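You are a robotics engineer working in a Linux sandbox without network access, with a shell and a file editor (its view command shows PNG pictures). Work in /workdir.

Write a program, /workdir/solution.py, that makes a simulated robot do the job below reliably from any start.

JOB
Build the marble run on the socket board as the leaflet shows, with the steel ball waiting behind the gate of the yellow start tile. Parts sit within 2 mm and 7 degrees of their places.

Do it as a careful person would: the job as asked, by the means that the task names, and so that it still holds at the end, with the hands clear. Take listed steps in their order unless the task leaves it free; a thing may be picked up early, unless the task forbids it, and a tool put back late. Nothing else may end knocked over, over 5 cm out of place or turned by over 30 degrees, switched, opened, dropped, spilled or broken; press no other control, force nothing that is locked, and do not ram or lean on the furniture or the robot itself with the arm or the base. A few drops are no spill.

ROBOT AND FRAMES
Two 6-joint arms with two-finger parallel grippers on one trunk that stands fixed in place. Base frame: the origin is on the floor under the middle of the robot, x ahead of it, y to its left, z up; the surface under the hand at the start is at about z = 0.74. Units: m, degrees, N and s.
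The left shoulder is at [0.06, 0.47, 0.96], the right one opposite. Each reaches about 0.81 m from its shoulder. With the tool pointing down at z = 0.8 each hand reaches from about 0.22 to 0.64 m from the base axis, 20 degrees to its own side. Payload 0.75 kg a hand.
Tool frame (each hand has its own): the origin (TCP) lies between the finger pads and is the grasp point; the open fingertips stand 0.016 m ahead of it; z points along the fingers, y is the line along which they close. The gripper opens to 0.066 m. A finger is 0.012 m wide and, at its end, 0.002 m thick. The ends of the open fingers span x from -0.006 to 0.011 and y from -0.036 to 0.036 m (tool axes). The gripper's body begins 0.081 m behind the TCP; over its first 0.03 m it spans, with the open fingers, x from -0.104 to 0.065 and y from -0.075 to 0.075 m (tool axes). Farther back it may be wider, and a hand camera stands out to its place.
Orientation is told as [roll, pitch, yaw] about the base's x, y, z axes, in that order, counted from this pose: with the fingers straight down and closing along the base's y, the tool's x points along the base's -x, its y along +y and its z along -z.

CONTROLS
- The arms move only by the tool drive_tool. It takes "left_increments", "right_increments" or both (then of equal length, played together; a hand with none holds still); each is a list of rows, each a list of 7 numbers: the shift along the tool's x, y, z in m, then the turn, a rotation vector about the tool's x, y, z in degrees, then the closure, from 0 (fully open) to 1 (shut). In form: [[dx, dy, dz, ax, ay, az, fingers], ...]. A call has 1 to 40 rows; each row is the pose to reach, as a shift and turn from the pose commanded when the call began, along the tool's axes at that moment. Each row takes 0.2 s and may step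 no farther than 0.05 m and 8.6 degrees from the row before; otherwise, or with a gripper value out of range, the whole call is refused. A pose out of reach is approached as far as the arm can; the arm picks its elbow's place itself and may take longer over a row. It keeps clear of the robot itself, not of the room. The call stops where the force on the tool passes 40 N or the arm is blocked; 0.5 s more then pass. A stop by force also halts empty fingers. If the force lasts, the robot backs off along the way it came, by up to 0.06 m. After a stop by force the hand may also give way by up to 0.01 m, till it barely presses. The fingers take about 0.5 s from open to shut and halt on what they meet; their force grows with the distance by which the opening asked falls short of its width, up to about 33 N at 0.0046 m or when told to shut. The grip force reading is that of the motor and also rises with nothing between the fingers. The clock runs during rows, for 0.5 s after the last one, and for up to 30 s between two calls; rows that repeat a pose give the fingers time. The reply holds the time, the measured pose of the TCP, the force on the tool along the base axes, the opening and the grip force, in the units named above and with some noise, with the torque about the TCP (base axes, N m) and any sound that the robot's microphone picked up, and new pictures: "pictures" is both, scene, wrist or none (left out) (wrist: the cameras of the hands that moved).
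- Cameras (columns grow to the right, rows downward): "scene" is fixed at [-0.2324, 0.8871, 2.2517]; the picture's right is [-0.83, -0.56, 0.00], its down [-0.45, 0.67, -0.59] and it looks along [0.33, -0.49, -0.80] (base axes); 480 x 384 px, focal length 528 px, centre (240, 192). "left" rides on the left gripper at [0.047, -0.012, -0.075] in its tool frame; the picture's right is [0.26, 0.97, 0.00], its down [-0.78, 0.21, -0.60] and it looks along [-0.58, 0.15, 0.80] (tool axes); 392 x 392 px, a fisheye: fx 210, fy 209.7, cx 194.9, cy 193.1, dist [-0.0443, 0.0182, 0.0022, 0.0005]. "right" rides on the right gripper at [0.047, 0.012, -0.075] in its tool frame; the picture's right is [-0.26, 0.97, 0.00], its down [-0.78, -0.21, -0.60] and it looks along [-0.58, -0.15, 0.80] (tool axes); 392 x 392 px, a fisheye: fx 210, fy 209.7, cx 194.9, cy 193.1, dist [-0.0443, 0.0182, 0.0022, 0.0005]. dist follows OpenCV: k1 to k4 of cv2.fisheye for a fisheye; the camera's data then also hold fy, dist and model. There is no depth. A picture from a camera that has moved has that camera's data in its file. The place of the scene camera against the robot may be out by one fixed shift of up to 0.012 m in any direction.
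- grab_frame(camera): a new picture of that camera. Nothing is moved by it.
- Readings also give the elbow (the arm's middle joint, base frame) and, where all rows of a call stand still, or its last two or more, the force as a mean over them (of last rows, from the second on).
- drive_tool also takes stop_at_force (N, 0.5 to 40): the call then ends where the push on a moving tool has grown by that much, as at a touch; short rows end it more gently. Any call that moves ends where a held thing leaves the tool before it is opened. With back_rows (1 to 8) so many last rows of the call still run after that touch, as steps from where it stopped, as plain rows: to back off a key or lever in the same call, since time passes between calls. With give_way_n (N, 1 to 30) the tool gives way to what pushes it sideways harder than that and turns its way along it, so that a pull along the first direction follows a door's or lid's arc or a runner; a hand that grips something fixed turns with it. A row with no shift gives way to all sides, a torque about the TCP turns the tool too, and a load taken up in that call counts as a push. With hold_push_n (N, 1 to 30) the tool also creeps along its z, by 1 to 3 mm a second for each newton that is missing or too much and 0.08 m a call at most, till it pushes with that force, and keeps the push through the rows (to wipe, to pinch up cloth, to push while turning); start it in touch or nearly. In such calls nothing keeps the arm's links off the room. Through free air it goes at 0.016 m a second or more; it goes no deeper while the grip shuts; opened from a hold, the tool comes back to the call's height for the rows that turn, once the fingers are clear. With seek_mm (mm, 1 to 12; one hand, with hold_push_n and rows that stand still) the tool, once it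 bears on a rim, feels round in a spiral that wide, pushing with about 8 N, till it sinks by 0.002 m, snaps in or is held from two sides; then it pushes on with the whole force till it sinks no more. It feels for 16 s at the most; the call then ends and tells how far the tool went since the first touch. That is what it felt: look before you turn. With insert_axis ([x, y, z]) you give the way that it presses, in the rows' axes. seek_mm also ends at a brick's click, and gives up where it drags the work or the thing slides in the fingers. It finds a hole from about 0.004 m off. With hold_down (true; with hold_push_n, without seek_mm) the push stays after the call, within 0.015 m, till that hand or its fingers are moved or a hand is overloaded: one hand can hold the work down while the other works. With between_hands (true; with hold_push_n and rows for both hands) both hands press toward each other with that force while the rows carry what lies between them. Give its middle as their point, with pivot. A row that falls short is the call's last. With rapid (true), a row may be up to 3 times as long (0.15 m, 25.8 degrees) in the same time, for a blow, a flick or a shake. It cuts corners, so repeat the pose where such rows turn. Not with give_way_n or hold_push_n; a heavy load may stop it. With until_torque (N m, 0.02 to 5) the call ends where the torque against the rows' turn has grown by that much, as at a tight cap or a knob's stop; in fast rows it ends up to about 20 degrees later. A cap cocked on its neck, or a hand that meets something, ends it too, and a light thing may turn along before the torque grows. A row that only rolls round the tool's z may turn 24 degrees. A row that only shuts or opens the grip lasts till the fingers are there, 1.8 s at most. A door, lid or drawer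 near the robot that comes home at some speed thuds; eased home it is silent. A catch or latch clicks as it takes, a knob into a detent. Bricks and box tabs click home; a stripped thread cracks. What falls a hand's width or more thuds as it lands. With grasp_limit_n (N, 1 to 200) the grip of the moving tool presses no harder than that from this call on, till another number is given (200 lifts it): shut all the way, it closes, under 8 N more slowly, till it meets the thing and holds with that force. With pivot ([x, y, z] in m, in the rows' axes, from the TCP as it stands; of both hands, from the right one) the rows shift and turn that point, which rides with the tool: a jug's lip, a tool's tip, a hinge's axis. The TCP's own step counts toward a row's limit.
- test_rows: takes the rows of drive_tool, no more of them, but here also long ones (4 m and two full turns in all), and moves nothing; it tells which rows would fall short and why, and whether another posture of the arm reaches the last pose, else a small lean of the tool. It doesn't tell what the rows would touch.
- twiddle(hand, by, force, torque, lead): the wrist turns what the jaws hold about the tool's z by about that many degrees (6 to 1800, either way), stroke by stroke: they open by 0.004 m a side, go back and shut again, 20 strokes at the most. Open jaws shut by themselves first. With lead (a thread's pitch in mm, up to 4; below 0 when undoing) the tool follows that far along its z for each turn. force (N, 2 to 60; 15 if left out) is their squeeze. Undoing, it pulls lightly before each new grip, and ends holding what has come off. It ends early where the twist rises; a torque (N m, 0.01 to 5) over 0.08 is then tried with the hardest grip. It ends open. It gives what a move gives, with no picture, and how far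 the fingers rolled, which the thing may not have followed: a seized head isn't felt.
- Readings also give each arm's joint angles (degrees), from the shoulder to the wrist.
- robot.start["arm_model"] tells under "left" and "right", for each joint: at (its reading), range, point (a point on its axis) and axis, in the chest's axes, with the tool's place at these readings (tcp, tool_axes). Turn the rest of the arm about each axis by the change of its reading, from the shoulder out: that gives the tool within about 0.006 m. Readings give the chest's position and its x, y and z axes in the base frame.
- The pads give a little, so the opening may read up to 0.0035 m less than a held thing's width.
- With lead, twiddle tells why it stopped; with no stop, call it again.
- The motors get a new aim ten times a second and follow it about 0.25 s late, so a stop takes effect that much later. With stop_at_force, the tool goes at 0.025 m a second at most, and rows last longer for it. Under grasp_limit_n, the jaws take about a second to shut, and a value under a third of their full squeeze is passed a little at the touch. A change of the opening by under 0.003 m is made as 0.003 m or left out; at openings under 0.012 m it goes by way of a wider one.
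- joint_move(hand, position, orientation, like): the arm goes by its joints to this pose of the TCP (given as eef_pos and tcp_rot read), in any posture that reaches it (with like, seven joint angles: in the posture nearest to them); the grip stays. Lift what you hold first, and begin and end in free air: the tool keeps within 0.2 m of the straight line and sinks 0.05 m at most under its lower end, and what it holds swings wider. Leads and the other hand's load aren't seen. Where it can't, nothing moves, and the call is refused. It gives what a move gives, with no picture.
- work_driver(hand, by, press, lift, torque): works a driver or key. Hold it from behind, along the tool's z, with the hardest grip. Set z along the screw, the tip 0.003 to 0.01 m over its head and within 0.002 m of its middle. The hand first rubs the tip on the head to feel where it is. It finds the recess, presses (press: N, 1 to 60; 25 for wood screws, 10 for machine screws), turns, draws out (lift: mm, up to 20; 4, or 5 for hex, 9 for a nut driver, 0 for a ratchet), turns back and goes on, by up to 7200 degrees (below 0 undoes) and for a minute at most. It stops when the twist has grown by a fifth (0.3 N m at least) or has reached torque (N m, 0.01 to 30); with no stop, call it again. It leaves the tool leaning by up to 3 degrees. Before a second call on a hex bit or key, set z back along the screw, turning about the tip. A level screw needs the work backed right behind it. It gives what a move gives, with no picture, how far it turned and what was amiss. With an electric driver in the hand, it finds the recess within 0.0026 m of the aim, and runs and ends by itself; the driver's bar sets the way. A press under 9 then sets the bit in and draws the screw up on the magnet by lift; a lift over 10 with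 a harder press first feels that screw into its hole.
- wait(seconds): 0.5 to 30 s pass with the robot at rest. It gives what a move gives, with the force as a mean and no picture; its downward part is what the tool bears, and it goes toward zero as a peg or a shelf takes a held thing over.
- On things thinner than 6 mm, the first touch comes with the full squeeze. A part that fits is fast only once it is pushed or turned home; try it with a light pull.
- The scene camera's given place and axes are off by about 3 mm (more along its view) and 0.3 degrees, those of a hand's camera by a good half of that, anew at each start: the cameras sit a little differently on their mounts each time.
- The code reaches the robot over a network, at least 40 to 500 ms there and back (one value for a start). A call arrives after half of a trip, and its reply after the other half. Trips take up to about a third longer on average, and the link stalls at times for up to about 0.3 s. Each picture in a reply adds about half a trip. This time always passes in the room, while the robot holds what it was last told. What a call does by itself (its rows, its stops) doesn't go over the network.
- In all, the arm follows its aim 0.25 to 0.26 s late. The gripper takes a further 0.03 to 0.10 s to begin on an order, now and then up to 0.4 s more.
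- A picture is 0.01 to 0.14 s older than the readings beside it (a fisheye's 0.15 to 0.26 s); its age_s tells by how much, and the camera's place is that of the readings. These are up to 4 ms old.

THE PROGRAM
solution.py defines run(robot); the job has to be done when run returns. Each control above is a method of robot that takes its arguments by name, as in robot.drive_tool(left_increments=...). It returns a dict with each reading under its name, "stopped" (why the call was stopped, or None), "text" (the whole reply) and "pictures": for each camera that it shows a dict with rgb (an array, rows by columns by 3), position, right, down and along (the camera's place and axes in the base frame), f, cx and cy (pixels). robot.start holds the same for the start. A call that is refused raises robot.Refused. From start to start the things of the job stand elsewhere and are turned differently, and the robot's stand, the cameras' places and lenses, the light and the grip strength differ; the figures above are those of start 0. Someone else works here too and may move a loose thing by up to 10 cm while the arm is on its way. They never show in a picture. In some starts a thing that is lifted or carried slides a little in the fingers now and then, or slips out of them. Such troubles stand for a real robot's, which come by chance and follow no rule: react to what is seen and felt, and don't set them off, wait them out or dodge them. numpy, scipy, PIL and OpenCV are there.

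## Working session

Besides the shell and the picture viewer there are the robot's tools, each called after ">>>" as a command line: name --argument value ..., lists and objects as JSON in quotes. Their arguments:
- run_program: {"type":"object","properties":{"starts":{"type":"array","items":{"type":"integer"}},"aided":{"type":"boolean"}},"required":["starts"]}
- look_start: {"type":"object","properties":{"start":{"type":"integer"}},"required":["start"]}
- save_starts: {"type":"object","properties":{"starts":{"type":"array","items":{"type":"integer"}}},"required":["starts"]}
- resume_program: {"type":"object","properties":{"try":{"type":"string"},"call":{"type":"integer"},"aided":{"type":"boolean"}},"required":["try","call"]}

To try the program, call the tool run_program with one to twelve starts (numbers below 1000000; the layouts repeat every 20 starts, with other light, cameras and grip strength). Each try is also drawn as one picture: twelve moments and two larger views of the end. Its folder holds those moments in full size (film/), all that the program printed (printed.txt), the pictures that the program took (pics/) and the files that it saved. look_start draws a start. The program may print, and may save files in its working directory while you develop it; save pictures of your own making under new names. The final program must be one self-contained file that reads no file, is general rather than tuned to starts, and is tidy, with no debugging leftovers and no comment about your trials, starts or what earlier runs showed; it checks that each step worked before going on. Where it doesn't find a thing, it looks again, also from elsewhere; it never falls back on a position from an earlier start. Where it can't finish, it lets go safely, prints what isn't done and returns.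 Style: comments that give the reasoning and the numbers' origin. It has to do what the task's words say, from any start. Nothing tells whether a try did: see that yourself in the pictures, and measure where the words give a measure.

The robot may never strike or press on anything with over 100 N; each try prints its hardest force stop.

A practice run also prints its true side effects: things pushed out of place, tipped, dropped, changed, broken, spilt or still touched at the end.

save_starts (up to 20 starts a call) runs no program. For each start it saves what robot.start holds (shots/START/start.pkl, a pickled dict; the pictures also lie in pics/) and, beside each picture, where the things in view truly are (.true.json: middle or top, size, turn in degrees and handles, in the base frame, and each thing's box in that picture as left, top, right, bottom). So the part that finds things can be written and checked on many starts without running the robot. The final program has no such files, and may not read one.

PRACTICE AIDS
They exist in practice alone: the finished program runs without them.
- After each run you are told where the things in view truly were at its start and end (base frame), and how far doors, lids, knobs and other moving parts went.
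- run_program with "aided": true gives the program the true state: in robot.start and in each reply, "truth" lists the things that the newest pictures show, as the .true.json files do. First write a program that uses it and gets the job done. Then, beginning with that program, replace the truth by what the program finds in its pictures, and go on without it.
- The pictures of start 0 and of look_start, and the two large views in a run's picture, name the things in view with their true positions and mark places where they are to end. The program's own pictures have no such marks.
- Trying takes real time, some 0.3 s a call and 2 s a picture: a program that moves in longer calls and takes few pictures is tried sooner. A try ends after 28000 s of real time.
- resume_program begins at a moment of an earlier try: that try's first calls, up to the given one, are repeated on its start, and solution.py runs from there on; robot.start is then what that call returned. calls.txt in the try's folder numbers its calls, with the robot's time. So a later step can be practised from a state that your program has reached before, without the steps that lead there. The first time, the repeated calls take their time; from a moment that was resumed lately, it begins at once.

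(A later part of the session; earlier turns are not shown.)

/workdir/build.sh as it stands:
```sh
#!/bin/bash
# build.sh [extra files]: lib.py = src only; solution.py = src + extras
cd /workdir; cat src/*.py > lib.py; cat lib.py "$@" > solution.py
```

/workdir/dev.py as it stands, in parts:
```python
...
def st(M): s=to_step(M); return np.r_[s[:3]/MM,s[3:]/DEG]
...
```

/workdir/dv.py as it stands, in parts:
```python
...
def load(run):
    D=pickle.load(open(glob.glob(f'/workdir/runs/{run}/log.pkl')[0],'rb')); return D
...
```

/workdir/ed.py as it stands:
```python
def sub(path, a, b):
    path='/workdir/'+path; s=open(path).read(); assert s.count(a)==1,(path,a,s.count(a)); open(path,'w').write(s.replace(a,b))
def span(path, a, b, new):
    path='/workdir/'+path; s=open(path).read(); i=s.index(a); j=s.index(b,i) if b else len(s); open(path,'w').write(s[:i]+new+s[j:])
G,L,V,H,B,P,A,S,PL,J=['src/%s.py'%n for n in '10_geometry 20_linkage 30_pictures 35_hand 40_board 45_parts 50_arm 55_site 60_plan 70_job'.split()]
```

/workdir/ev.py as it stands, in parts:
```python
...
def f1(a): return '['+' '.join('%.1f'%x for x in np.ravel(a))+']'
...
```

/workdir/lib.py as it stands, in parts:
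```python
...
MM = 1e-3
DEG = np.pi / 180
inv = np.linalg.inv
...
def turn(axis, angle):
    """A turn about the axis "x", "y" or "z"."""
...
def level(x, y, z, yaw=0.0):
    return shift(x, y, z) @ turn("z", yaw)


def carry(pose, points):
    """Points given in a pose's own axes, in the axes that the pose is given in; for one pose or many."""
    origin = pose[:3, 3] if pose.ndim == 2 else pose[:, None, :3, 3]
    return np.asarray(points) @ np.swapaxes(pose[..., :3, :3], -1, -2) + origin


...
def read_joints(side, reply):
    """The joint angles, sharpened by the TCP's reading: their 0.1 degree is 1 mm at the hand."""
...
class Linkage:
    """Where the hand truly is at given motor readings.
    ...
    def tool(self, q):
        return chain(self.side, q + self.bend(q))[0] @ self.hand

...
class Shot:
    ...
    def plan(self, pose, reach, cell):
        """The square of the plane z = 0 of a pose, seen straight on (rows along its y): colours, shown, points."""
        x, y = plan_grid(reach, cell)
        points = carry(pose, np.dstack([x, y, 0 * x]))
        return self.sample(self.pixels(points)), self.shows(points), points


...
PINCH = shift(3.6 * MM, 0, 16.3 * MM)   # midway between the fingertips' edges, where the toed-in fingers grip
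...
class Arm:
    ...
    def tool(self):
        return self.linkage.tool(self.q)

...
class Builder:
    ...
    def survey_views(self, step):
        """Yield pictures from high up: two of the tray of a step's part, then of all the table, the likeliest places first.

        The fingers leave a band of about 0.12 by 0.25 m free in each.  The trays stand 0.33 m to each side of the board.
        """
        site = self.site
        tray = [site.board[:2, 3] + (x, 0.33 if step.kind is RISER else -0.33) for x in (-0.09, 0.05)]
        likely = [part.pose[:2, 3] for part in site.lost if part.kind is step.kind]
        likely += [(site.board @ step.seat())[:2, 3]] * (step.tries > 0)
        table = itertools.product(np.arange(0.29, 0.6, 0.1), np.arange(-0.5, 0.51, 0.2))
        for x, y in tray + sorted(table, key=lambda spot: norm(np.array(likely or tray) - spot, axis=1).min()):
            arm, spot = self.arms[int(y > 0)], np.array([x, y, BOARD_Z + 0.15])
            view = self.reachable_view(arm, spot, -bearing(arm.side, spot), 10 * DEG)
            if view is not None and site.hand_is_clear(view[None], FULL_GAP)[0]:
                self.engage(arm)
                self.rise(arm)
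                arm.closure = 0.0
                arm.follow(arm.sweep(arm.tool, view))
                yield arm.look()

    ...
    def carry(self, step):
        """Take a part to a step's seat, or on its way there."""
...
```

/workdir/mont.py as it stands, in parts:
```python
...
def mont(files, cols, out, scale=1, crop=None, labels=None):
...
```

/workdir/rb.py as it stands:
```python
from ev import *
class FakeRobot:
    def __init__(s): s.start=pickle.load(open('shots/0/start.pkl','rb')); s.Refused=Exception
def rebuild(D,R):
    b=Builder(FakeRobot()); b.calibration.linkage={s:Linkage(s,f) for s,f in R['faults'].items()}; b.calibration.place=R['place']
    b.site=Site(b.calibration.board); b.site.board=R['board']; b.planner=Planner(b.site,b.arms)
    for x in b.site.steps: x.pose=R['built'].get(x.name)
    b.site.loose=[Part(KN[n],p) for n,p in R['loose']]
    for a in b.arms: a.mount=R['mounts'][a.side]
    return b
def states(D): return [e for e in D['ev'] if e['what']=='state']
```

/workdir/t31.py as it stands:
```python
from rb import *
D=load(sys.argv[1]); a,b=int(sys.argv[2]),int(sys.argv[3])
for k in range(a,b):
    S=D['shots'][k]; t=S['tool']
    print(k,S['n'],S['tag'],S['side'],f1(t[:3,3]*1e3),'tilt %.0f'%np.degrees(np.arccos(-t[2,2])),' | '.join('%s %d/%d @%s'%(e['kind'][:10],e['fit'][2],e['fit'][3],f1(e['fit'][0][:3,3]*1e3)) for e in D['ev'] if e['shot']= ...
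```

```bash
cd /workdir && export OMP_NUM_THREADS=1 OPENBLAS_NUM_THREADS=1; python3 ev.py 024; python3 t31.py 024_start104 0 55 | cut -c1-230 | grep -v "find') [a-z]* \[[-0-9. ]*\] tilt 10 $" | awk '{ if ($0 ~ /find/ && $0 !~ /@\[5[23][0-9]\.[0-9] [0-9][0-9]\./) next; print }'
```

```text
024_start104 rail23:TL21.. recover586:X[nan nan nan nan nan nan]X[nan nan nan nan nan nan]X[nan nan nan nan nan nan] str3:+1.3 str2:+1.9 str4:+1.4 str1:+0.4 final:
3 516 ('the rail from tower 2 to 3', 'find') left [489.1 100.3 902.8] tilt 10 long track 36/60 @[538.0 43.0 762.2] | long track 27/60 @[536.8 42.6 764.5]
27 594 ('recover586', 'check') left [448.6 258.3 843.7] tilt 0 yellow sta 55/64 @[451.0 255.2 794.6] | steel ball 24/24 @[443.7 260.1 810.1]
28 596 ('recover586', 'check') left [504.0 217.2 826.8] tilt 8 yellow sta 81/83 @[451.6 254.1 794.8] | white bend 62/63 @[549.9 182.9 785.7] | short trac 49/68 @[499.9 219.2 795.2]
29 598 ('recover586', 'check') left [540.2 102.6 813.9] tilt 26 white bend 71/74 @[549.3 184.4 785.5] | white bend 84/84 @[529.1 5.6 766.3] | long track 58/98 @[531.8 96.3 779.0]
30 600 ('recover586', 'check') left [539.1 105.9 816.4] tilt 12 white bend 43/43 @[547.9 183.2 784.4] | white bend 64/64 @[528.5 4.2 765.5] | long track 32/73 @[533.3 97.3 779.1]
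31 602 ('recover586', 'check') left [538.9 119.0 815.8] tilt 11 white bend 74/75 @[550.0 183.7 786.1] | white bend 0/0 @[529.6 4.8 766.6] | long track 51/94 @[532.1 91.7 784.3]
32 608 ('recover586', 'check') right [468.3 -20.8 797.5] tilt 19 white bend 72/72 @[530.3 4.5 765.0] | orange cat 60/63 @[420.6 -44.4 755.0] | short trac 51/68 @[474.9 -19.6 765.7]
42 635 ('the rail from tower 2 to 3', 'approach') left [530.1 115.9 792.8] tilt 15 long track 75/100 @[530.5 96.6 765.5]
43 640 ('the rail from tower 2 to 3', 'pick') left [529.6 103.1 795.2] tilt 21 long track 64/91 @[530.2 97.3 784.1]
44 642 ('the rail from tower 2 to 3', 'insert') left [538.3 96.9 812.0] tilt 14 long track 69/92 @[540.5 93.8 800.0] | white bend 33/51 @[550.0 185.6 785.7] | white bend 37/41 @[528.6 5.3 766.4]
45 647 ('the rail from tower 2 to 3', 'insert') left [536.6 97.6 798.6] tilt 14 long track 69/90 @[539.0 94.4 786.6] | white bend 57/62 @[549.1 184.2 786.0] | white bend 32/35 @[528.9 5.2 766.8]
46 650 ('the rail from tower 2 to 3', 'check') left [531.0 98.3 816.5] tilt 13 white bend 69/78 @[548.6 184.9 785.3] | white bend 45/45 @[528.6 5.9 766.2] | long track 82/96 @[538.7 95.0 781.2]
47 655 ('str3', 'straighten') right [527.3 5.2 812.3] tilt 30 white bend 85/89 @[528.5 5.3 765.1]
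48 660 ('str2', 'straighten') left [547.1 182.8 827.7] tilt 5 white bend 83/83 @[548.7 184.5 786.0]
49 666 ('str4', 'straighten') right [415.8 -44.5 799.9] tilt 0 orange cat 78/80 @[420.7 -44.0 754.7]
50 671 ('str1', 'straighten') left [456.5 252.7 837.5] tilt 0 yellow sta 86/90 @[451.4 254.9 794.5]
51 673 ('final', 'check') left [446.2 258.3 843.6] tilt 0 yellow sta 58/66 @[451.4 255.5 794.4] | steel ball 22/24 @[444.2 260.5 809.8]
52 675 ('final', 'check') left [503.8 218.1 827.6] tilt 8 yellow sta 82/84 @[451.4 254.8 794.9] | white bend 60/63 @[549.3 184.1 785.5] | short trac 53/68 @[499.7 219.0 795.2]
53 677 ('final', 'check') left [539.8 103.9 812.9] tilt 26 white bend 76/77 @[547.8 184.7 785.5] | white bend 85/85 @[527.4 5.6 766.4] | long track 77/96 @[538.1 94.9 781.3]
54 683 ('final', 'check') right [467.8 -21.4 800.5] tilt 18 white bend 72/73 @[529.6 4.4 765.0] | orange cat 60/61 @[420.1 -44.6 755.2] | short trac 59/68 @[474.5 -20.0 765.4]
```

```bash
cd /workdir && python3 - <<'EOF'
from ed import *
sub(J,"for x, y in tray + sorted(table,","for x, y in tray + likely[-3:] + sorted(table,")
EOF
./build.sh dev.py; python3 -c "import solution"
```

```text
(no output)
```

>>> run_program --starts '[112,113,115,116,117,118]' --aided false

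```text
start 112: the program ran to its end; ended at 940 s after 554 calls; force stops 0; side effects: none; picture: runs/025_start112/film.png
truly, at the start (base frame, m): socket board middle [0.447, 0.058, 0.748], turned -86.0 degrees; teal riser middle [0.302, 0.409, 0.75], turned -83.0 degrees; teal riser middle [0.302, 0.321, 0.75], turned -101.0 degrees; teal riser middle [0.374, 0.409, 0.75], turned -70.0 degrees; teal riser middle [0.374, 0.321, 0.75], turned -87.0 degrees; teal riser middle [0.446, 0.409, 0.75], turned -106.0 degrees; teal riser middle [0.446, 0.321, 0.75], turned -78.0 degrees; teal riser middle [0.518, 0.409, 0.75], turned -95.0 degrees; teal riser middle [0.518, 0.321, 0.75], turned -66.0 degrees; yellow start tile middle [0.293, -0.362, 0.754], turned -11.0 degrees; white bend tile middle [0.379, -0.247, 0.751], turned 79.0 degrees; white bend tile middle [0.391, -0.355, 0.751], turned 14.0 degrees; orange catch tile middle [0.285, -0.254, 0.751], turned -121.0 degrees; short track rail middle [0.447, -0.244, 0.754], turned -86.0 degrees; long track rail middle [0.497, -0.293, 0.754], turned -86.0 degrees; short track rail middle [0.455, -0.348, 0.754], turned -86.0 degrees
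truly, at the end (base frame, m): socket board middle [0.447, 0.058, 0.748], turned -86.0 degrees; teal riser middle [0.383, 0.204, 0.78], turned 155.0 degrees; teal riser middle [0.492, 0.153, 0.78], turned -87.0 degrees; teal riser middle [0.492, 0.152, 0.76], turned 154.0 degrees; teal riser middle [0.491, 0.153, 0.77], turned 154.0 degrees; yellow start tile middle [0.382, 0.204, 0.803], turned -26.0 degrees; white bend tile middle [0.505, -0.027, 0.77], turned 35.0 degrees; white bend tile middle [0.491, 0.153, 0.79], turned 94.0 degrees; orange catch tile middle [0.406, -0.095, 0.76], turned -147.0 degrees; short track rail middle [0.456, -0.062, 0.766], turned 35.0 degrees; long track rail middle [0.498, 0.063, 0.781], turned 95.0 degrees; short track rail middle [0.437, 0.178, 0.796], turned 155.0 degrees; tile tray middle [0.385, -0.301, 0.746], turned -87.0 degrees; riser tray middle [0.41, 0.365, 0.744], turned -90.0 degrees; shirt basket middle [0.665, -0.555, 0.785], turned 180.0 degrees; yellow t-shirt middle [0.674, -0.558, 0.776], its own corners (two of the hem, then the upper outer ends) [[0.67, -0.479, 0.745], [0.678, -0.551, 0.745], [0.576, -0.607, 0.745], [0.751, -0.503, 0.745]], the middle of its top edge [0.651, -0.642, 0.749], 20% lying open
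Trouble: the short track rail is no longer where it was seen
Trouble: the fingers missed the steel ball
Trouble: the steel ball is no longer where it was seen
clock 940 calls 554 shots 148

start 113: the program ran to its end; ended at 669 s after 448 calls; force stops 0; side effects: none; picture: runs/025_start113/film.png
truly, at the start (base frame, m): socket board middle [0.45, -0.02, 0.748], turned -92.0 degrees; teal riser middle [0.302, 0.359, 0.75], turned -83.0 degrees; teal riser middle [0.302, 0.271, 0.75], turned -101.0 degrees; teal riser middle [0.374, 0.359, 0.75], turned -70.0 degrees; teal riser middle [0.374, 0.271, 0.75], turned -87.0 degrees; teal riser middle [0.446, 0.359, 0.75], turned -106.0 degrees; teal riser middle [0.445, 0.251, 0.75], turned -104.0 degrees; teal riser middle [0.538, 0.384, 0.751], turned 161.0 degrees; teal riser middle [0.518, 0.271, 0.75], turned -66.0 degrees; yellow start tile middle [0.322, -0.398, 0.754], turned -17.0 degrees; white bend tile middle [0.419, -0.293, 0.751], turned 73.0 degrees; white bend tile middle [0.42, -0.401, 0.751], turned 8.0 degrees; orange catch tile middle [0.325, -0.29, 0.751], turned -127.0 degrees; short track rail middle [0.487, -0.297, 0.754], turned -92.0 degrees; long track rail middle [0.531, -0.35, 0.754], turned -92.0 degrees; short track rail middle [0.484, -0.401, 0.754], turned -92.0 degrees
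truly, at the end (base frame, m): socket board middle [0.45, -0.02, 0.748], turned -92.0 degrees; teal riser middle [0.402, 0.132, 0.79], turned -91.0 degrees; teal riser middle [0.403, 0.132, 0.76], turned 149.0 degrees; teal riser middle [0.402, 0.132, 0.78], turned -91.0 degrees; teal riser middle [0.403, 0.132, 0.77], turned -91.0 degrees; teal riser middle [0.505, 0.068, 0.77], turned -92.0 degrees; teal riser middle [0.505, 0.068, 0.76], turned -152.0 degrees; teal riser middle [0.505, 0.068, 0.78], turned 149.0 degrees; yellow start tile middle [0.402, 0.132, 0.803], turned -31.0 degrees; white bend tile middle [0.499, -0.112, 0.77], turned 28.0 degrees; white bend tile middle [0.505, 0.067, 0.79], turned 89.0 degrees; orange catch tile middle [0.393, -0.168, 0.76], turned -152.0 degrees; short track rail middle [0.454, 0.099, 0.796], turned 147.0 degrees; long track rail middle [0.502, -0.022, 0.781], turned -92.0 degrees; short track rail middle [0.446, -0.14, 0.766], turned -152.0 degrees; steel ball middle [0.394, 0.138, 0.812], turned 77.0 degrees
truly, parts that move: blue release key slides from 0 (shut) to 5 (open) mm: -0 at the start, -0 to -0 on the way, -0 at the end
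clock 669 calls 448 shots 122

start 115: the program ran to its end; ended at 742 s after 468 calls; force stops 0; side effects: none; picture: runs/025_start115/film.png
truly, at the start (base frame, m): socket board middle [0.439, 0.013, 0.748], turned -89.0 degrees; teal riser middle [0.302, 0.359, 0.75], turned -83.0 degrees; teal riser middle [0.302, 0.271, 0.75], turned -101.0 degrees; teal riser middle [0.374, 0.359, 0.75], turned -70.0 degrees; teal riser middle [0.374, 0.271, 0.75], turned -87.0 degrees; teal riser middle [0.446, 0.359, 0.75], turned -106.0 degrees; teal riser middle [0.446, 0.271, 0.75], turned -78.0 degrees; teal riser middle [0.514, 0.392, 0.751], turned 93.0 degrees; teal riser middle [0.536, 0.268, 0.751], turned -111.0 degrees; yellow start tile middle [0.304, -0.388, 0.754], turned -16.0 degrees; white bend tile middle [0.401, -0.282, 0.751], turned 74.0 degrees; white bend tile middle [0.405, -0.407, 0.751], turned 76.0 degrees; orange catch tile middle [0.307, -0.28, 0.751], turned -126.0 degrees; short track rail middle [0.468, -0.286, 0.754], turned -91.0 degrees; long track rail middle [0.513, -0.339, 0.754], turned -91.0 degrees; short track rail middle [0.466, -0.39, 0.754], turned -91.0 degrees
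truly, at the end (base frame, m): socket board middle [0.439, 0.013, 0.748], turned -89.0 degrees; teal riser middle [0.386, 0.162, 0.78], turned -150.0 degrees; teal riser middle [0.489, 0.104, 0.78], turned 29.0 degrees; teal riser middle [0.49, 0.104, 0.77], turned -89.0 degrees; teal riser middle [0.49, 0.104, 0.76], turned 151.0 degrees; teal riser middle [0.386, 0.162, 0.76], turned -150.0 degrees; teal riser middle [0.386, 0.162, 0.77], turned 30.0 degrees; yellow start tile middle [0.386, 0.163, 0.803], turned -29.0 degrees; white bend tile middle [0.492, -0.077, 0.77], turned 31.0 degrees; white bend tile middle [0.49, 0.104, 0.79], turned 89.0 degrees; orange catch tile middle [0.388, -0.138, 0.76], turned -149.0 degrees; short track rail middle [0.441, -0.107, 0.766], turned 30.0 degrees; long track rail middle [0.49, 0.014, 0.781], turned -89.0 degrees; short track rail middle [0.438, 0.134, 0.796], turned 151.0 degrees; steel ball middle [0.378, 0.167, 0.812], turned -157.0 degrees; tile tray middle [0.401, -0.337, 0.746], turned -91.0 degrees
clock 742 calls 468 shots 127

start 116: the program ran to its end; ended at 870 s after 495 calls; force stops 0; side effects: none; picture: runs/025_start116/film.png
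truly, at the start (base frame, m): socket board middle [0.473, 0.104, 0.748], turned -89.0 degrees; teal riser middle [0.302, 0.459, 0.75], turned -83.0 degrees; teal riser middle [0.302, 0.371, 0.75], turned -101.0 degrees; teal riser middle [0.374, 0.459, 0.75], turned -70.0 degrees; teal riser middle [0.374, 0.371, 0.75], turned -87.0 degrees; teal riser middle [0.446, 0.459, 0.75], turned -106.0 degrees; teal riser middle [0.446, 0.371, 0.75], turned -78.0 degrees; teal riser middle [0.518, 0.459, 0.75], turned -95.0 degrees; teal riser middle [0.518, 0.371, 0.75], turned -66.0 degrees; yellow start tile middle [0.292, -0.303, 0.754], turned -10.0 degrees; white bend tile middle [0.376, -0.187, 0.751], turned 80.0 degrees; white bend tile middle [0.396, -0.315, 0.751], turned 73.0 degrees; orange catch tile middle [0.282, -0.196, 0.751], turned -120.0 degrees; short track rail middle [0.444, -0.183, 0.754], turned -85.0 degrees; long track rail middle [0.494, -0.231, 0.754], turned -85.0 degrees; short track rail middle [0.453, -0.287, 0.754], turned -85.0 degrees
truly, at the end (base frame, m): socket board middle [0.473, 0.104, 0.748], turned -89.0 degrees; teal riser middle [0.418, 0.253, 0.78], turned 151.0 degrees; teal riser middle [0.418, 0.253, 0.77], turned -149.0 degrees; teal riser middle [0.523, 0.195, 0.77], turned -89.0 degrees; teal riser middle [0.418, 0.253, 0.76], turned 151.0 degrees; teal riser middle [0.523, 0.194, 0.78], turned -90.0 degrees; teal riser middle [0.523, 0.195, 0.76], turned 151.0 degrees; yellow start tile middle [0.418, 0.253, 0.803], turned -30.0 degrees; white bend tile middle [0.522, 0.194, 0.79], turned 89.0 degrees; white bend tile middle [0.526, 0.015, 0.77], turned 32.0 degrees; orange catch tile middle [0.424, -0.047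, 0.76], turned -148.0 degrees; short track rail middle [0.471, 0.224, 0.796], turned -28.0 degrees; long track rail middle [0.523, 0.104, 0.781], turned -89.0 degrees; short track rail middle [0.476, -0.016, 0.766], turned 31.0 degrees; tile tray middle [0.382, -0.241, 0.746], turned -85.0 degrees; riser tray middle [0.41, 0.415, 0.744], turned -90.0 degrees
clock 870 calls 495 shots 139

start 117: the program ran to its end; ended at 874 s after 570 calls; force stops 0; side effects: none; picture: runs/025_start117/film.png
truly, at the start (base frame, m): socket board middle [0.493, -0.013, 0.748], turned -104.0 degrees; teal riser middle [0.354, 0.339, 0.75], turned -111.0 degrees; teal riser middle [0.352, 0.271, 0.75], turned -101.0 degrees; teal riser middle [0.424, 0.359, 0.75], turned -70.0 degrees; teal riser middle [0.424, 0.271, 0.75], turned -87.0 degrees; teal riser middle [0.496, 0.359, 0.75], turned -106.0 degrees; teal riser middle [0.496, 0.271, 0.75], turned -78.0 degrees; teal riser middle [0.568, 0.359, 0.75], turned -95.0 degrees; teal riser middle [0.57, 0.294, 0.75], turned -81.0 degrees; yellow start tile middle [0.364, -0.399, 0.754], turned -15.0 degrees; white bend tile middle [0.458, -0.291, 0.751], turned 75.0 degrees; white bend tile middle [0.454, -0.414, 0.751], turned -170.0 degrees; orange catch tile middle [0.364, -0.291, 0.751], turned -125.0 degrees; short track rail middle [0.526, -0.293, 0.754], turned -90.0 degrees; long track rail middle [0.572, -0.345, 0.754], turned -90.0 degrees; short track rail middle [0.526, -0.397, 0.754], turned -90.0 degrees
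truly, at the end (base frame, m): socket board middle [0.493, -0.013, 0.748], turned -104.0 degrees; teal riser middle [0.478, 0.144, 0.77], turned 136.0 degrees; teal riser middle [0.564, 0.062, 0.76], turned -163.0 degrees; teal riser middle [0.478, 0.144, 0.76], turned -164.0 degrees; teal riser middle [0.478, 0.144, 0.78], turned -164.0 degrees; teal riser middle [0.478, 0.144, 0.79], turned 137.0 degrees; teal riser middle [0.564, 0.062, 0.77], turned -103.0 degrees; yellow start tile middle [0.478, 0.144, 0.803], turned -42.0 degrees; white bend tile middle [0.522, -0.113, 0.77], turned 17.0 degrees; white bend tile middle [0.564, 0.062, 0.79], turned 76.0 degrees; orange catch tile middle [0.407, -0.147, 0.76], turned -163.0 degrees; short track rail middle [0.522, 0.103, 0.796], turned -44.0 degrees; long track rail middle [0.543, -0.025, 0.781], turned -103.0 degrees; short track rail middle [0.464, -0.13, 0.766], turned 16.0 degrees; steel ball middle [0.472, 0.15, 0.812], turned 63.0 degrees; tile tray middle [0.459, -0.345, 0.746], turned -90.0 degrees
truly, parts that move: blue release key slides from 0 (shut) to 5 (open) mm: -0 at the start, -0 to -0 on the way, -0 at the end
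Trouble: the fingers do not get down beside the long track rail
Trouble: the fingers do not get down beside the long track rail
clock 874 calls 570 shots 147

start 118: the program ran to its end; ended at 760 s after 440 calls; force stops 0; side effects: none; picture: runs/025_start118/film.png
truly, at the start (base frame, m): socket board middle [0.442, 0.082, 0.748], turned -84.0 degrees; teal riser middle [0.302, 0.459, 0.75], turned -83.0 degrees; teal riser middle [0.302, 0.371, 0.75], turned -101.0 degrees; teal riser middle [0.374, 0.459, 0.75], turned -70.0 degrees; teal riser middle [0.374, 0.371, 0.75], turned -87.0 degrees; teal riser middle [0.446, 0.459, 0.75], turned -106.0 degrees; teal riser middle [0.446, 0.371, 0.75], turned -78.0 degrees; teal riser middle [0.518, 0.459, 0.75], turned -95.0 degrees; teal riser middle [0.518, 0.371, 0.75], turned -66.0 degrees; yellow start tile middle [0.314, -0.299, 0.754], turned -15.0 degrees; white bend tile middle [0.408, -0.191, 0.751], turned 75.0 degrees; white bend tile middle [0.412, -0.299, 0.751], turned 10.0 degrees; orange catch tile middle [0.314, -0.191, 0.751], turned -125.0 degrees; short track rail middle [0.476, -0.193, 0.754], turned -90.0 degrees; long track rail middle [0.522, -0.245, 0.754], turned -90.0 degrees; short track rail middle [0.476, -0.297, 0.754], turned -90.0 degrees
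truly, at the end (base frame, m): socket board middle [0.442, 0.082, 0.748], turned -84.0 degrees; teal riser middle [0.485, 0.177, 0.78], turned -84.0 degrees; teal riser middle [0.485, 0.177, 0.77], turned -85.0 degrees; teal riser middle [0.485, 0.177, 0.76], turned 156.0 degrees; yellow start tile middle [0.376, 0.226, 0.803], turned -24.0 degrees; white bend tile middle [0.503, -0.002, 0.77], turned 36.0 degrees; white bend tile middle [0.485, 0.177, 0.79], turned 96.0 degrees; orange catch tile middle [0.405, -0.072, 0.76], turned -145.0 degrees; short track rail middle [0.453, -0.038, 0.766], turned -145.0 degrees; long track rail middle [0.522, -0.245, 0.754], turned -90.0 degrees; short track rail middle [0.476, -0.297, 0.754], turned -90.0 degrees; steel ball middle [0.364, -0.245, 0.757], turned 90.0 degrees; tile tray middle [0.41, -0.245, 0.746], turned -90.0 degrees; riser tray middle [0.41, 0.415, 0.744], turned -90.0 degrees; shirt basket middle [0.664, -0.519, 0.785], turned -177.0 degrees; yellow t-shirt middle [0.673, -0.521, 0.776], its own corners (two of the hem, then the upper outer ends) [[0.664, -0.442, 0.745], [0.676, -0.513, 0.745], [0.577, -0.574, 0.745], [0.747, -0.462, 0.745]], the middle of its top edge [0.654, -0.606, 0.749], 21% lying open
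Trouble: the fingers do not get down beside the long track rail
Trouble: the fingers do not get down beside the long track rail
Trouble: the fingers do not get down beside the long track rail
Trouble: the fingers do not get down beside the long track rail
Not done: the rail from tower 2 to 3; the rail from tower 1 to 2; the ball behind the gate
clock 760 calls 440 shots 112
```

```bash
cd /workdir && export OMP_NUM_THREADS=1 OPENBLAS_NUM_THREADS=1; python3 ev.py 025; for r in 025_start118 025_start117; do python3 ev.py $r '2 to 3' | sed 's/#[0-9]* trac [^;]*;//g; s/B [0-9/]*;//g' | cut -c1-400; done; python3 ev.py 025_start112 'ball|1 to 2' | sed 's/#[0-9]* trac [^;]*;//g; s/B [0-9/]*;//g' | cut -c1-600
```

```text
025_start112 r1/3:L30.. r1/2:L0.. r2/2:L0.. r3/2:L0.. r1/1:L0.. r2/1:L0.. r3/1:L0.. r4/1:L10... bend/3:R20.. bend/2:R0L0.. catch/4:R0.. start/1:R0L0.. rail23:R25... rail34:R7.. rail12:R0TL0.. recover372: ball:R0TTR0L15 recover426: recover452: str3:+0.9 str2:-0.6 str4:-1.6 str1:-0.0 final:
025_start113 r1/2:L10.. r2/2:L10.. r3/2:L10.. r1/3:L45....... r1/1:L0.. r2/1:L0.. r3/1:L0.. r4/1:L5.. bend/2:R0L10.. bend/3:R10.. start/1:R0L0.. catch/4:R0.. rail23:R20.. rail12:R5L5.. rail34:R0.. ball:R40 str2:+1.5 str3:-0.4 str1:+0.5 str4:-0.4 final:
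025_start115 r1/3:L0R10.. r1/2:L5.. r2/2:L5.. r3/2:L5.... r1/1:L0.. r2/1:L0.. r3/1:L5..... r4/1:L20.. bend/3:R10.. bend/2:R0L0... catch/4:R0.. start/1:R0L0.. rail23:R20.. rail34:R5.. rail12:R0L0... ball:R45 str3:+0.7 str2:-2.0 str4:-0.3 str1:+0.2 final:
025_start116 r1/3:L25.. r1/2:L0.. r2/2:L0.. r3/2:L0.. r1/1:L0.. r2/1:L0.. r3/1:L0.. r4/1:L10... bend/3:R30... catch/4:R0.... bend/2:R5L5.. start/1:R40L0.. rail34:R15.. rail23:R5L20.. rail12:R5L0..X[0.3 -0.4 1.5 -1.1 -1.5 -0.3]X[0.9 -0.2 1.9 -1.2 1.4 0.1] ball:R15L10 str3:+1.3 str4:+0.3 str2:-2.4 str1:-1.0 final:
025_start117 r1/2:L25.. r2/2:L25.. r3/2:L25... r1/3:L0R10... r1/1:L0.. r2/1:L0.. r3/1:L0... r4/1:L0.. bend/2:R0L25.... bend/3:R10.. start/1:R5L0.. catch/4:R0.. rail23:R25TR25TR25.. recover342: recover377: rail12:R5L15.... rail34:R0... ball:R10L30 str2:+0.1 str3:+0.1 str1:+1.5 str4:+0.7 final:
025_start118 r1/3:L25... r1/2:L0.. r2/2:L0.. r3/2:L0.. r1/1:L0... r2/1:L0.... r3/1:L5.. r4/1:L0.. bend/3:R25.. catch/4:R0.. bend/2:R0L0.. start/1:R0L0.. rail34:R0.. rail23:R25TR25TR25TR25T recover336: recover370: recover404:

== the rail from tower 2 to 3 t=529: #93 appr 84/104 [-0.8 -1.1 -1.9 0.1 0.5 -0.4]; 
  LEG R25 final c4.4 n=326; LU2; LU4!; TROUBLE(n=336) the fingers do not get down beside the long track rail; #99 appr 88/104 [-0.5 -0.6 -1.2 0.1 -0.2 0.3]; 
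  LEG R25 final c4.3 n=357; LU5!; LU4!; TROUBLE(n=370) the fingers do not get down beside the long track rail; #105 appr 85/104 [-0.7 -0.6 -1.1 0.0 0.3 -0.4]; 
  LEG R25 final c4.4 n=391; LU5!; LU4!; TROUBLE(n=404) the fingers do not get down beside the long track rail; #111 appr 85/104 [-0.8 -0.5 -0.6 0.0 -0.1 1.2]; 
  LEG R25 final c4.3 n=425; LU5!; LU2; TROUBLE(n=436) the fingers do not get down beside the long track rail;

== the rail from tower 2 to 3 t=465: #92 appr 85/104 [-0.4 -1.2 1.0 -0.1 0.3 0.0]; 
  LEG R25 final c0.7 n=335; LU1; LU2; TROUBLE(n=342) the fingers do not get down beside the long track rail; #100 appr 91/104 [-0.1 -2.1 1.0 -0.1 0.8 -0.7]; 
  LEG R25 final c0.7 n=373; LU0; TROUBLE(n=377) the fingers do not get down beside the long track rail; #108 appr 90/104 [-0.1 -1.1 1.4 -0.2 0.6 -0.8]; 
  LEG R25 final c0.7 n=408; LU0; #109 pick 82/101 [0.2 0.1 0.9 -0.8 0.3 -0.4]; gap 12.2 held[-2.7 0.1 0.4 -1.2 0.0 -0.4]
   #110 inse 78/102 [-0.0 0.2 0.3 0.6 -0.2 -0.3];    LU1; #111 inse 81/101 [-0.1 0.1 0.4 0.2 -0.1 -0.3];       #112 chec 84/96 [-0.2 -0.4 0.6 0.2 -0.1 -0.1]; CHECK True [-0.2 -0.4 0.6 0.2 -0.1 -0.1]

== the rail from tower 1 to 2 t=556: #101 appr 69/76 [-0.3 0.1 3.5 0.1 -1.1 -0.0]; 
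  LEG R0 relay c6.3 n=355; LU1; #102 pick 44/63 [-0.1 0.2 0.0 0.2 -0.2 0.2]; gap 12.2 held[0.6 0.2 -0.1 0.6 -0.4 0.2]
   #103 put_ 43/63 [-0.2 0.0 -0.2 0.5 0.0 -0.0]; #104 appr 29/76 [6.8 -2.1 1.0 5.0 11.1 -2.0]; TROUBLE(n=372) the short track rail is no longer where it was seen; #112 appr 63/76 [1.7 -2.4 -7.2 -2.3 -2.3 0.2]; 
  LEG L0 final c0.8 n=401; #113 pick 53/63 [0.0 -0.1 -0.2 -0.4 0.1 0.1]; gap 12.2 held[0.2 -0.1 -1.0 -0.5 0.1 0.1]
   #114 inse 43/65 [-0.0 0.1 -0.1 -0.8 -0.0 0.2];    LU1; #115 inse 40/65 [-0.1 0.1 0.1 -0.8 -0.1 0.2];       #116 chec 50/68 [-0.2 -0.2 0.5 0.0 -0.4 -0.1]; CHECK True [-0.2 -0.2 0.5 0.0 -0.4 -0.1] 
== the ball behind the gate t=678: #117 appr 20/24 [0.8 0.6 -0.0 0.0 0.0 -0.0]; #118 appr 23/24 [-0.4 0.1 -0.0 -0.0 0.0 -0.0]; 
  LEG R0 relay c6.9 n=423; TROUBLE(n=426) the fingers missed the steel ball; #124 appr 11/24 [1.1 0.4 -0.0 -0.0 0.0 -0.0]; TROUBLE(n=452) the steel ball is no longer where it was seen; #130 appr 16/24 [0.4 0.6 -0.0 0.0 0.0 -0.0]; #131 appr 18/24 [-0.6 0.4 -0.0 -0.0 0.0 -0.0]; 
  LEG R0 relay c6.9 n=481; gap 11.0 held[-1.4 0.7 -0.0 0.1 0.2 0.1]
   #134 appr 24/24 [0.5 -0.6 0.0 -0.0 -0.0 0.0]; #135 appr 23/24 [-0.0 -0.2 0.0 0.0 -0.0 0.0]; 
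  LEG L15 final c2.0 n=500; LU2; gap 11.0 held[0.8 0.2 0.8 0.4 0.3 -0.2]
     LU1;     #139 chec 19/24 [0.1 -0.3 -0.0 -0.0 -0.0 -0.0]; CHECK True [0.1 -0.3 -0.0 -0.0 0.0 -0.0]
```

```bash
cd /workdir && export OMP_NUM_THREADS=1 OPENBLAS_NUM_THREADS=1; cat > t36.py <<'EOF'
# t36.py RUN n0 n1: the pinch against the planned grip, call by call
from rb import *
D=load(sys.argv[1]); n0,n1=int(sys.argv[2]),int(sys.argv[3]); R=states(D)[0]
leg=[e for e in D['ev'] if e['what']=='approach' and e['n']<=n0][-1]; side=leg['side']; L=Linkage(side,R['faults'][side]); want=leg['pose']@leg['grip']@PINCH
print('part',f1(leg['pose'][:3,3]*1e3),'grip tilt %.0f roll %.0f'%(np.degrees(np.arcsin(-leg['grip'][2,0])),np.degrees(np.arcsin(leg['grip'][2,1]))),'pinch in part',f1((leg['grip']@PINCH)[:3,3]*1e3))
for n,name,tag,k,o in D['log']:
    if n0<=n<=n1 and name=='drive_tool':
        q=read_joints(side,o); P=L.tool(q)@PINCH
        print(' ',n,len(k.get(side+'_increments',[])),'in part',f1((inv(leg['pose'])@P-inv(leg['pose'])@want)[:3,3]*1e3),'rot',f1(st(inv(want)@P)[3:]),'q',' '.join('%.2f'%x for x in q/DEG),'F',o[side+'_force'],'gap %.1f'%(o[side+'_finger_gap']*1e3))
EOF
python3 t36.py 025_start118 326 336; python3 t36.py 025_start118 357 370;  python3 t36.py 025_start117 335 342; python3 t36.py 025_start117 373 377; python3 t36.py 025_start117 408 414;python3 t36.py 025_start112 423 426; python3 t36.py 025_start112 481 486
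```

```text
part [525.1 -246.7 753.0] grip tilt -25 roll 5 pinch in part [-20.5 -0.3 -3.3]
  327 4 in part [4.8 -4.0 24.5] rot [-1.1 0.6 -0.4] q 13.99 37.87 92.23 36.12 43.73 75.16 F [-3.2, 3.3, 8.8] gap 27.1
  328 3 in part [2.7 -2.2 23.9] rot [-0.6 0.3 -0.8] q 13.83 37.85 92.26 35.62 44.28 74.97 F [-0.3, 1.0, -2.0] gap 27.1
  329 3 in part [1.6 -3.4 23.4] rot [-0.9 -0.1 -0.6] q 13.88 37.84 92.28 35.10 43.83 75.53 F [1.6, 1.4, -2.3] gap 27.1
  330 5 in part [6.2 -8.8 22.8] rot [-2.1 0.8 -0.2] q 14.05 38.36 91.86 36.80 42.70 74.81 F [-5.9, 1.4, 18.2] gap 27.1
  331 3 in part [6.4 -6.1 22.2] rot [-1.4 0.7 -0.9] q 14.10 38.38 91.86 36.51 43.32 74.42 F [6.0, 3.3, 0.4] gap 27.1
  332 3 in part [6.4 -6.4 22.4] rot [-1.5 0.7 -0.8] q 14.09 38.37 91.83 36.51 43.31 74.52 F [-2.0, 3.4, -1.3] gap 27.1
  333 3 in part [5.9 -6.3 22.3] rot [-1.5 0.6 -0.9] q 14.09 38.36 91.83 36.27 43.31 74.60 F [3.5, 2.3, -1.3] gap 27.1
  334 3 in part [5.7 -6.3 22.6] rot [-1.5 0.6 -0.9] q 14.07 38.31 91.83 36.25 43.37 74.61 F [1.8, 2.9, -1.5] gap 27.1
  335 8 in part [8.3 -4.4 19.8] rot [-0.9 0.4 -1.3] q 14.43 38.73 91.59 35.97 43.56 74.64 F [-8.2, -0.1, 15.0] gap 27.1
  336 7 in part [10.4 -3.0 17.4] rot [-0.6 0.3 -1.8] q 14.76 39.03 91.47 35.75 43.51 74.50 F [-8.2, -0.8, 11.9] gap 27.1
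part [525.1 -246.6 753.0] grip tilt -25 roll 5 pinch in part [-20.5 -0.3 -3.3]
  358 4 in part [4.8 -3.0 21.9] rot [-0.9 0.4 0.1] q 14.10 38.13 92.26 35.88 43.64 75.84 F [-3.4, 1.2, 5.0] gap 27.0
  359 3 in part [4.8 -0.7 21.8] rot [-0.3 0.3 -0.4] q 14.12 38.12 92.22 35.58 44.26 75.54 F [-3.9, 0.8, -0.9] gap 27.0
  360 3 in part [5.0 -1.8 23.0] rot [-0.5 0.7 0.1] q 13.96 38.08 92.19 36.21 44.29 75.46 F [1.6, 2.9, 0.7] gap 27.0
  361 3 in part [4.5 -1.8 23.1] rot [-0.4 0.7 0.0] q 13.92 38.08 92.14 36.05 44.41 75.51 F [3.1, 2.4, 1.2] gap 27.0
  362 3 in part [4.5 -1.9 23.4] rot [-0.4 0.7 0.1] q 13.90 38.05 92.14 36.11 44.43 75.53 F [1.1, 2.1, -0.9] gap 27.0
  363 3 in part [4.5 -2.2 23.8] rot [-0.5 0.9 0.2] q 13.82 38.04 92.15 36.43 44.45 75.38 F [3.1, 3.5, 1.3] gap 27.0
  364 6 in part [5.7 -6.5 22.5] rot [-1.9 0.7 0.1] q 14.07 38.14 92.35 36.80 42.65 75.10 F [-13.2, 1.1, 18.4] gap 27.0
  365 3 in part [5.9 -6.6 22.7] rot [-1.9 0.7 0.0] q 14.09 38.15 92.27 36.75 42.73 75.04 F [0.7, 3.7, 0.5] gap 27.0
  366 3 in part [5.6 -6.8 23.0] rot [-1.9 0.7 -0.3] q 14.05 38.12 92.26 36.75 42.75 74.69 F [-2.8, 0.8, 2.6] gap 27.0
  367 3 in part [5.4 -6.9 23.3] rot [-1.9 0.7 -0.3] q 14.02 38.11 92.20 36.69 42.85 74.72 F [1.4, 1.4, 1.6] gap 27.0
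  368 3 in part [5.3 -7.1 23.5] rot [-1.9 0.7 -0.7] q 14.00 38.10 92.19 36.67 42.84 74.34 F [4.5, 2.1, -1.4] gap 27.0
  369 8 in part [8.0 -6.1 20.5] rot [-1.6 0.5 -0.9] q 14.39 38.55 91.89 36.37 42.85 74.64 F [-2.7, 1.3, 16.8] gap 27.0
  370 8 in part [10.4 -5.2 17.8] rot [-1.2 0.4 -1.1] q 14.71 39.04 91.48 36.09 43.03 74.92 F [-8.1, 0.0, 13.2] gap 27.0
part [576.9 -339.3 755.8] grip tilt -25 roll 0 pinch in part [1.5 -0.0 -3.3]
  336 3 in part [1.6 -3.4 20.8] rot [-0.9 0.2 -0.3] q 4.64 47.23 73.77 26.79 61.31 79.87 F [1.0, 1.6, 5.8] gap 27.1
  337 3 in part [-0.7 -2.6 19.7] rot [-0.6 -0.5 -0.3] q 4.63 47.23 73.77 26.00 61.41 80.30 F [7.8, -0.3, -0.6] gap 27.1
  338 5 in part [2.9 -7.5 18.1] rot [-1.8 0.0 -0.4] q 4.85 47.66 73.45 26.83 60.22 79.94 F [-5.4, 1.5, 11.9] gap 27.1
  339 3 in part [1.1 -5.6 17.9] rot [-1.3 -0.1 -0.4] q 4.68 47.64 73.49 26.61 60.75 79.86 F [4.9, -0.2, -1.4] gap 27.1
  340 3 in part [1.1 -5.9 18.4] rot [-1.3 0.3 -0.1] q 4.52 47.66 73.47 27.07 60.84 79.80 F [-1.5, -1.1, -2.0] gap 27.1
  341 7 in part [2.1 -3.8 11.9] rot [-0.7 0.2 0.1] q 4.69 48.41 73.35 26.94 60.82 79.94 F [1.4, 1.1, 5.4] gap 27.1
  342 5 in part [2.9 -3.5 10.8] rot [-0.5 0.1 -0.0] q 4.79 48.59 73.22 26.89 60.87 79.94 F [6.1, 0.6, 4.5] gap 27.1
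part [577.1 -339.3 755.5] grip tilt -25 roll 0 pinch in part [1.5 -0.0 -3.3]
  374 3 in part [0.1 -1.2 13.3] rot [-0.1 0.1 0.1] q 4.52 48.17 73.53 26.67 61.44 79.94 F [0.6, 0.4, 1.5] gap 27.1
  375 4 in part [2.3 -4.3 10.4] rot [-1.2 -0.0 -0.5] q 4.80 48.34 73.81 26.99 59.86 79.32 F [-5.6, 0.7, 5.7] gap 27.1
  376 5 in part [3.2 -3.6 9.3] rot [-1.0 -0.1 -0.6] q 4.92 48.51 73.68 26.83 60.00 79.32 F [-10.1, 0.7, 3.0] gap 27.1
  377 5 in part [3.7 -2.8 8.7] rot [-0.8 -0.2 -0.8] q 5.00 48.57 73.67 26.75 60.11 79.22 F [-10.3, -0.1, 1.4] gap 27.1
part [576.8 -339.3 755.5] grip tilt -25 roll 0 pinch in part [1.5 -0.0 -3.3]
  409 3 in part [0.3 -0.3 11.8] rot [-0.1 -0.2 -0.1] q 4.63 48.12 73.90 26.50 61.10 79.82 F [8.5, 0.5, -0.8] gap 27.1
  410 4 in part [1.6 -3.8 10.7] rot [-0.9 -0.0 -0.5] q 4.72 48.39 73.65 26.84 60.32 79.35 F [-8.2, 0.2, 5.0] gap 27.1
  411 5 in part [2.3 -2.6 9.4] rot [-0.6 -0.2 -0.7] q 4.85 48.52 73.64 26.67 60.44 79.33 F [-11.9, 0.4, 4.5] gap 27.1
  412 5 in part [2.8 1.2 0.4] rot [0.5 -0.3 -0.2] q 4.94 49.51 73.58 26.58 60.55 79.55 F [6.3, 0.8, -1.8] gap 27.1
  413 2 in part [2.7 1.3 0.0] rot [0.4 -0.3 -0.5] q 4.95 49.50 73.70 26.59 60.37 79.24 F [8.2, 1.0, 0.3] gap 12.2
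  414 4 in part [2.2 1.3 21.2] rot [0.4 -0.4 -0.7] q 4.94 47.10 73.76 25.80 62.38 80.34 F [13.1, 0.8, -1.6] gap 12.2
part [338.8 -301.3 757.5] grip tilt -0 roll 0 pinch in part [0.0 0.0 -4.4]
  423 3 in part [-3.4 -3.0 21.1] rot [-0.0 0.6 0.5] q 32.23 17.86 125.30 -4.73 37.68 18.50 F [2.2, 0.2, -4.0] gap 19.9
  424 3 in part [0.3 0.1 12.5] rot [0.2 -0.1 -0.1] q 32.67 19.59 124.86 -5.51 35.83 18.94 F [0.0, 0.2, 0.0] gap 19.9
  425 4 in part [-1.3 -0.1 -0.2] rot [-0.2 0.1 -0.3] q 32.51 21.61 125.25 -4.78 33.51 18.01 F [-3.4, -1.5, -0.3] gap 19.9
  426 2 in part [-1.5 -0.2 -0.2] rot [-0.2 0.2 -0.6] q 32.49 21.61 125.23 -4.69 33.60 17.61 F [3.8, 3.1, 0.1] gap 15.4
part [338.0 -301.2 758.1] grip tilt -0 roll 0 pinch in part [0.0 0.0 -4.4]
  481 4 in part [-4.2 -3.7 18.6] rot [0.4 0.6 0.0] q 32.34 17.98 125.68 -5.11 37.33 28.43 F [1.0, 0.6, -1.1] gap 19.7
  482 3 in part [-0.3 -0.6 11.1] rot [0.1 -0.0 0.0] q 32.46 19.53 125.22 -5.14 35.60 28.59 F [-5.0, -2.6, 0.3] gap 19.7
  483 4 in part [1.4 -0.7 0.0] rot [0.1 -0.2 0.1] q 32.36 21.49 125.17 -5.31 33.51 28.72 F [1.3, -0.9, -0.9] gap 19.7
  484 2 in part [1.3 -0.3 0.7] rot [-0.1 -0.2 -0.1] q 32.38 21.36 125.19 -5.14 33.54 28.39 F [-0.9, 0.8, 0.9] gap 11.0
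  485 4 in part [1.1 0.0 22.2] rot [-0.1 -0.1 -0.1] q 32.36 17.82 124.83 -4.94 37.53 28.21 F [4.4, 2.8, -1.0] gap 11.0
```

```bash
cd /workdir && export OMP_NUM_THREADS=1 OPENBLAS_NUM_THREADS=1; ls runs/025_start118 runs/025_start118/film | head -40; python3 t31.py 025_start118 55 100 | grep -E "find'|2 to 3" | cut -c1-120; grep -l basket shots/*/pics/*.true.json runs/025_start11*/*.json runs/025_start11*/film/*.json 2>/dev/null | head
```

```text
runs/025_start118:
calls.txt
film
film.png
log.pkl
pics
printed.txt
solution.py

runs/025_start118/film:
00_0s.png
01_28s.png
02_68s.png
03_94s.png
04_140s.png
05_179s.png
06_247s.png
07_311s.png
08_429s.png
09_536s.png
10_702s.png
11_760s.png
60 196 ('the white bend tile of tower 3', 'find') right [355.7 -249.0 906.3] tilt 10 yellow sta 96/97 @[318.1 -299.7 747
61 198 ('the white bend tile of tower 3', 'find') right [494.0 -248.3 906.3] tilt 10 short trac 72/76 @[479.7 -194.9 753
93 326 ('the rail from tower 2 to 3', 'approach') right [524.8 -274.3 788.9] tilt 26 long track 84/104 @[525.1 -246.7 75
98 355 ('the rail from tower 2 to 3', 'find') right [355.7 -248.6 906.7] tilt 10 long track 68/72 @[524.5 -246.2 754.1] 
99 357 ('the rail from tower 2 to 3', 'approach') right [524.4 -278.0 787.7] tilt 25 long track 88/104 @[525.1 -246.6 75
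```

View /workdir/runs/025_start118/film.png

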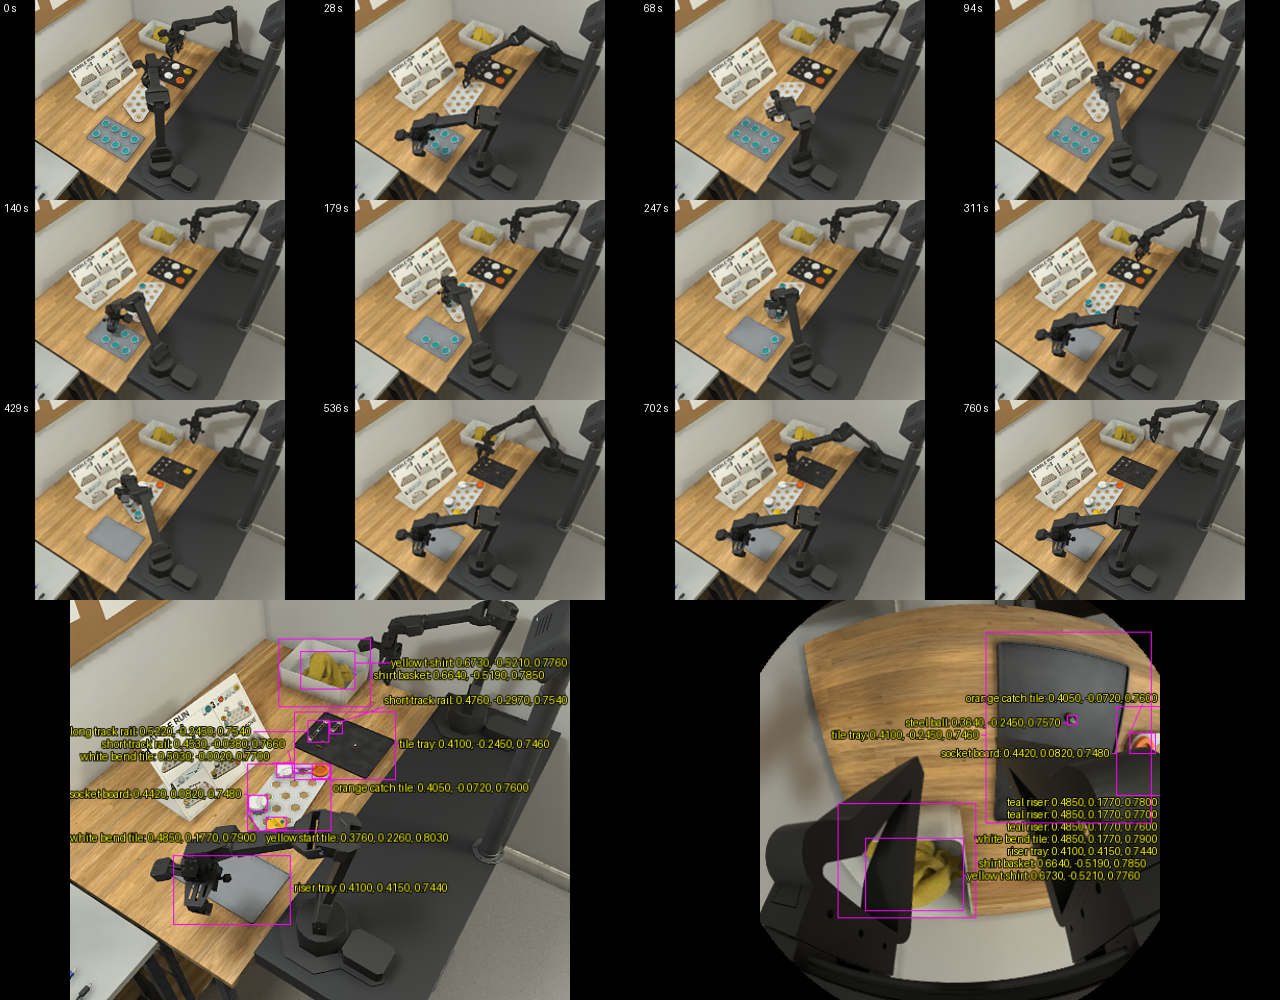

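```bash
cd /workdir && export OMP_NUM_THREADS=1 OPENBLAS_NUM_THREADS=1; cat > t37.py <<'EOF'
from rb import *
ims=[]
for r,k in (('025_start118',61),('022_start104',140),('025_start117',91)):
    D=load(r); s=mk(D['shots'][k]); print(f1(D['shots'][k]['tool'][:3,3]*1e3))
    P=level(0.6,-0.4,0.83,np.pi/2); im=plan(s,P@turn('z',np.pi),0.25,cell=1e-3,grid=0.05); ims.append(im)
mont(ims,3,'v/a.png')
for r,n in (('025_start118',330),('025_start118',336),('025_start117',338),('025_start117',375),('025_start117',410)):
    D=load(r); R=states(D)[0]; o=[x[4] for x in D['log'] if x[0]==n][0]; T=Linkage('right',R['faults']['right']).tool(read_joints('right',o))
    print(r,n,'tcp',f1(T[:3,3]*1e3),'cam',f1((T@R['mounts']['right'])[:3,3]*1e3),'corners',f1(carry(T,np.array([(65,75,-81),(65,-75,-81)])*MM)*1e3),'board',f1(R['board'][:2,3]*1e3))
EOF
python3 t37.py
```

```text
[494.0 -248.3 906.3]
[488.5 -449.7 905.7]
[414.1 -143.1 801.9]
025_start118 330 tcp [532.5 -271.3 785.5] cam [533.7 -263.4 872.7] corners [594.8 -248.8 895.1 446.0 -247.3 876.8] board [446.3 81.4]
025_start118 336 tcp [527.3 -266.9 780.3] cam [529.2 -257.8 867.3] corners [590.0 -240.8 888.9 441.0 -244.8 872.3] board [446.3 81.4]
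025_start117 338 tcp [583.9 -344.9 783.8] cam [593.4 -330.9 871.0] corners [655.7 -320.0 887.0 505.8 -320.6 882.3] board [494.8 -7.9]
025_start117 375 tcp [581.1 -345.5 775.9] cam [591.2 -331.4 863.0] corners [653.6 -320.2 878.4 503.6 -321.5 875.1] board [494.8 -7.9]
025_start117 410 tcp [580.4 -346.3 776.1] cam [591.0 -332.1 863.1] corners [653.4 -320.7 878.3 503.4 -322.4 875.7] board [494.8 -7.9]
```

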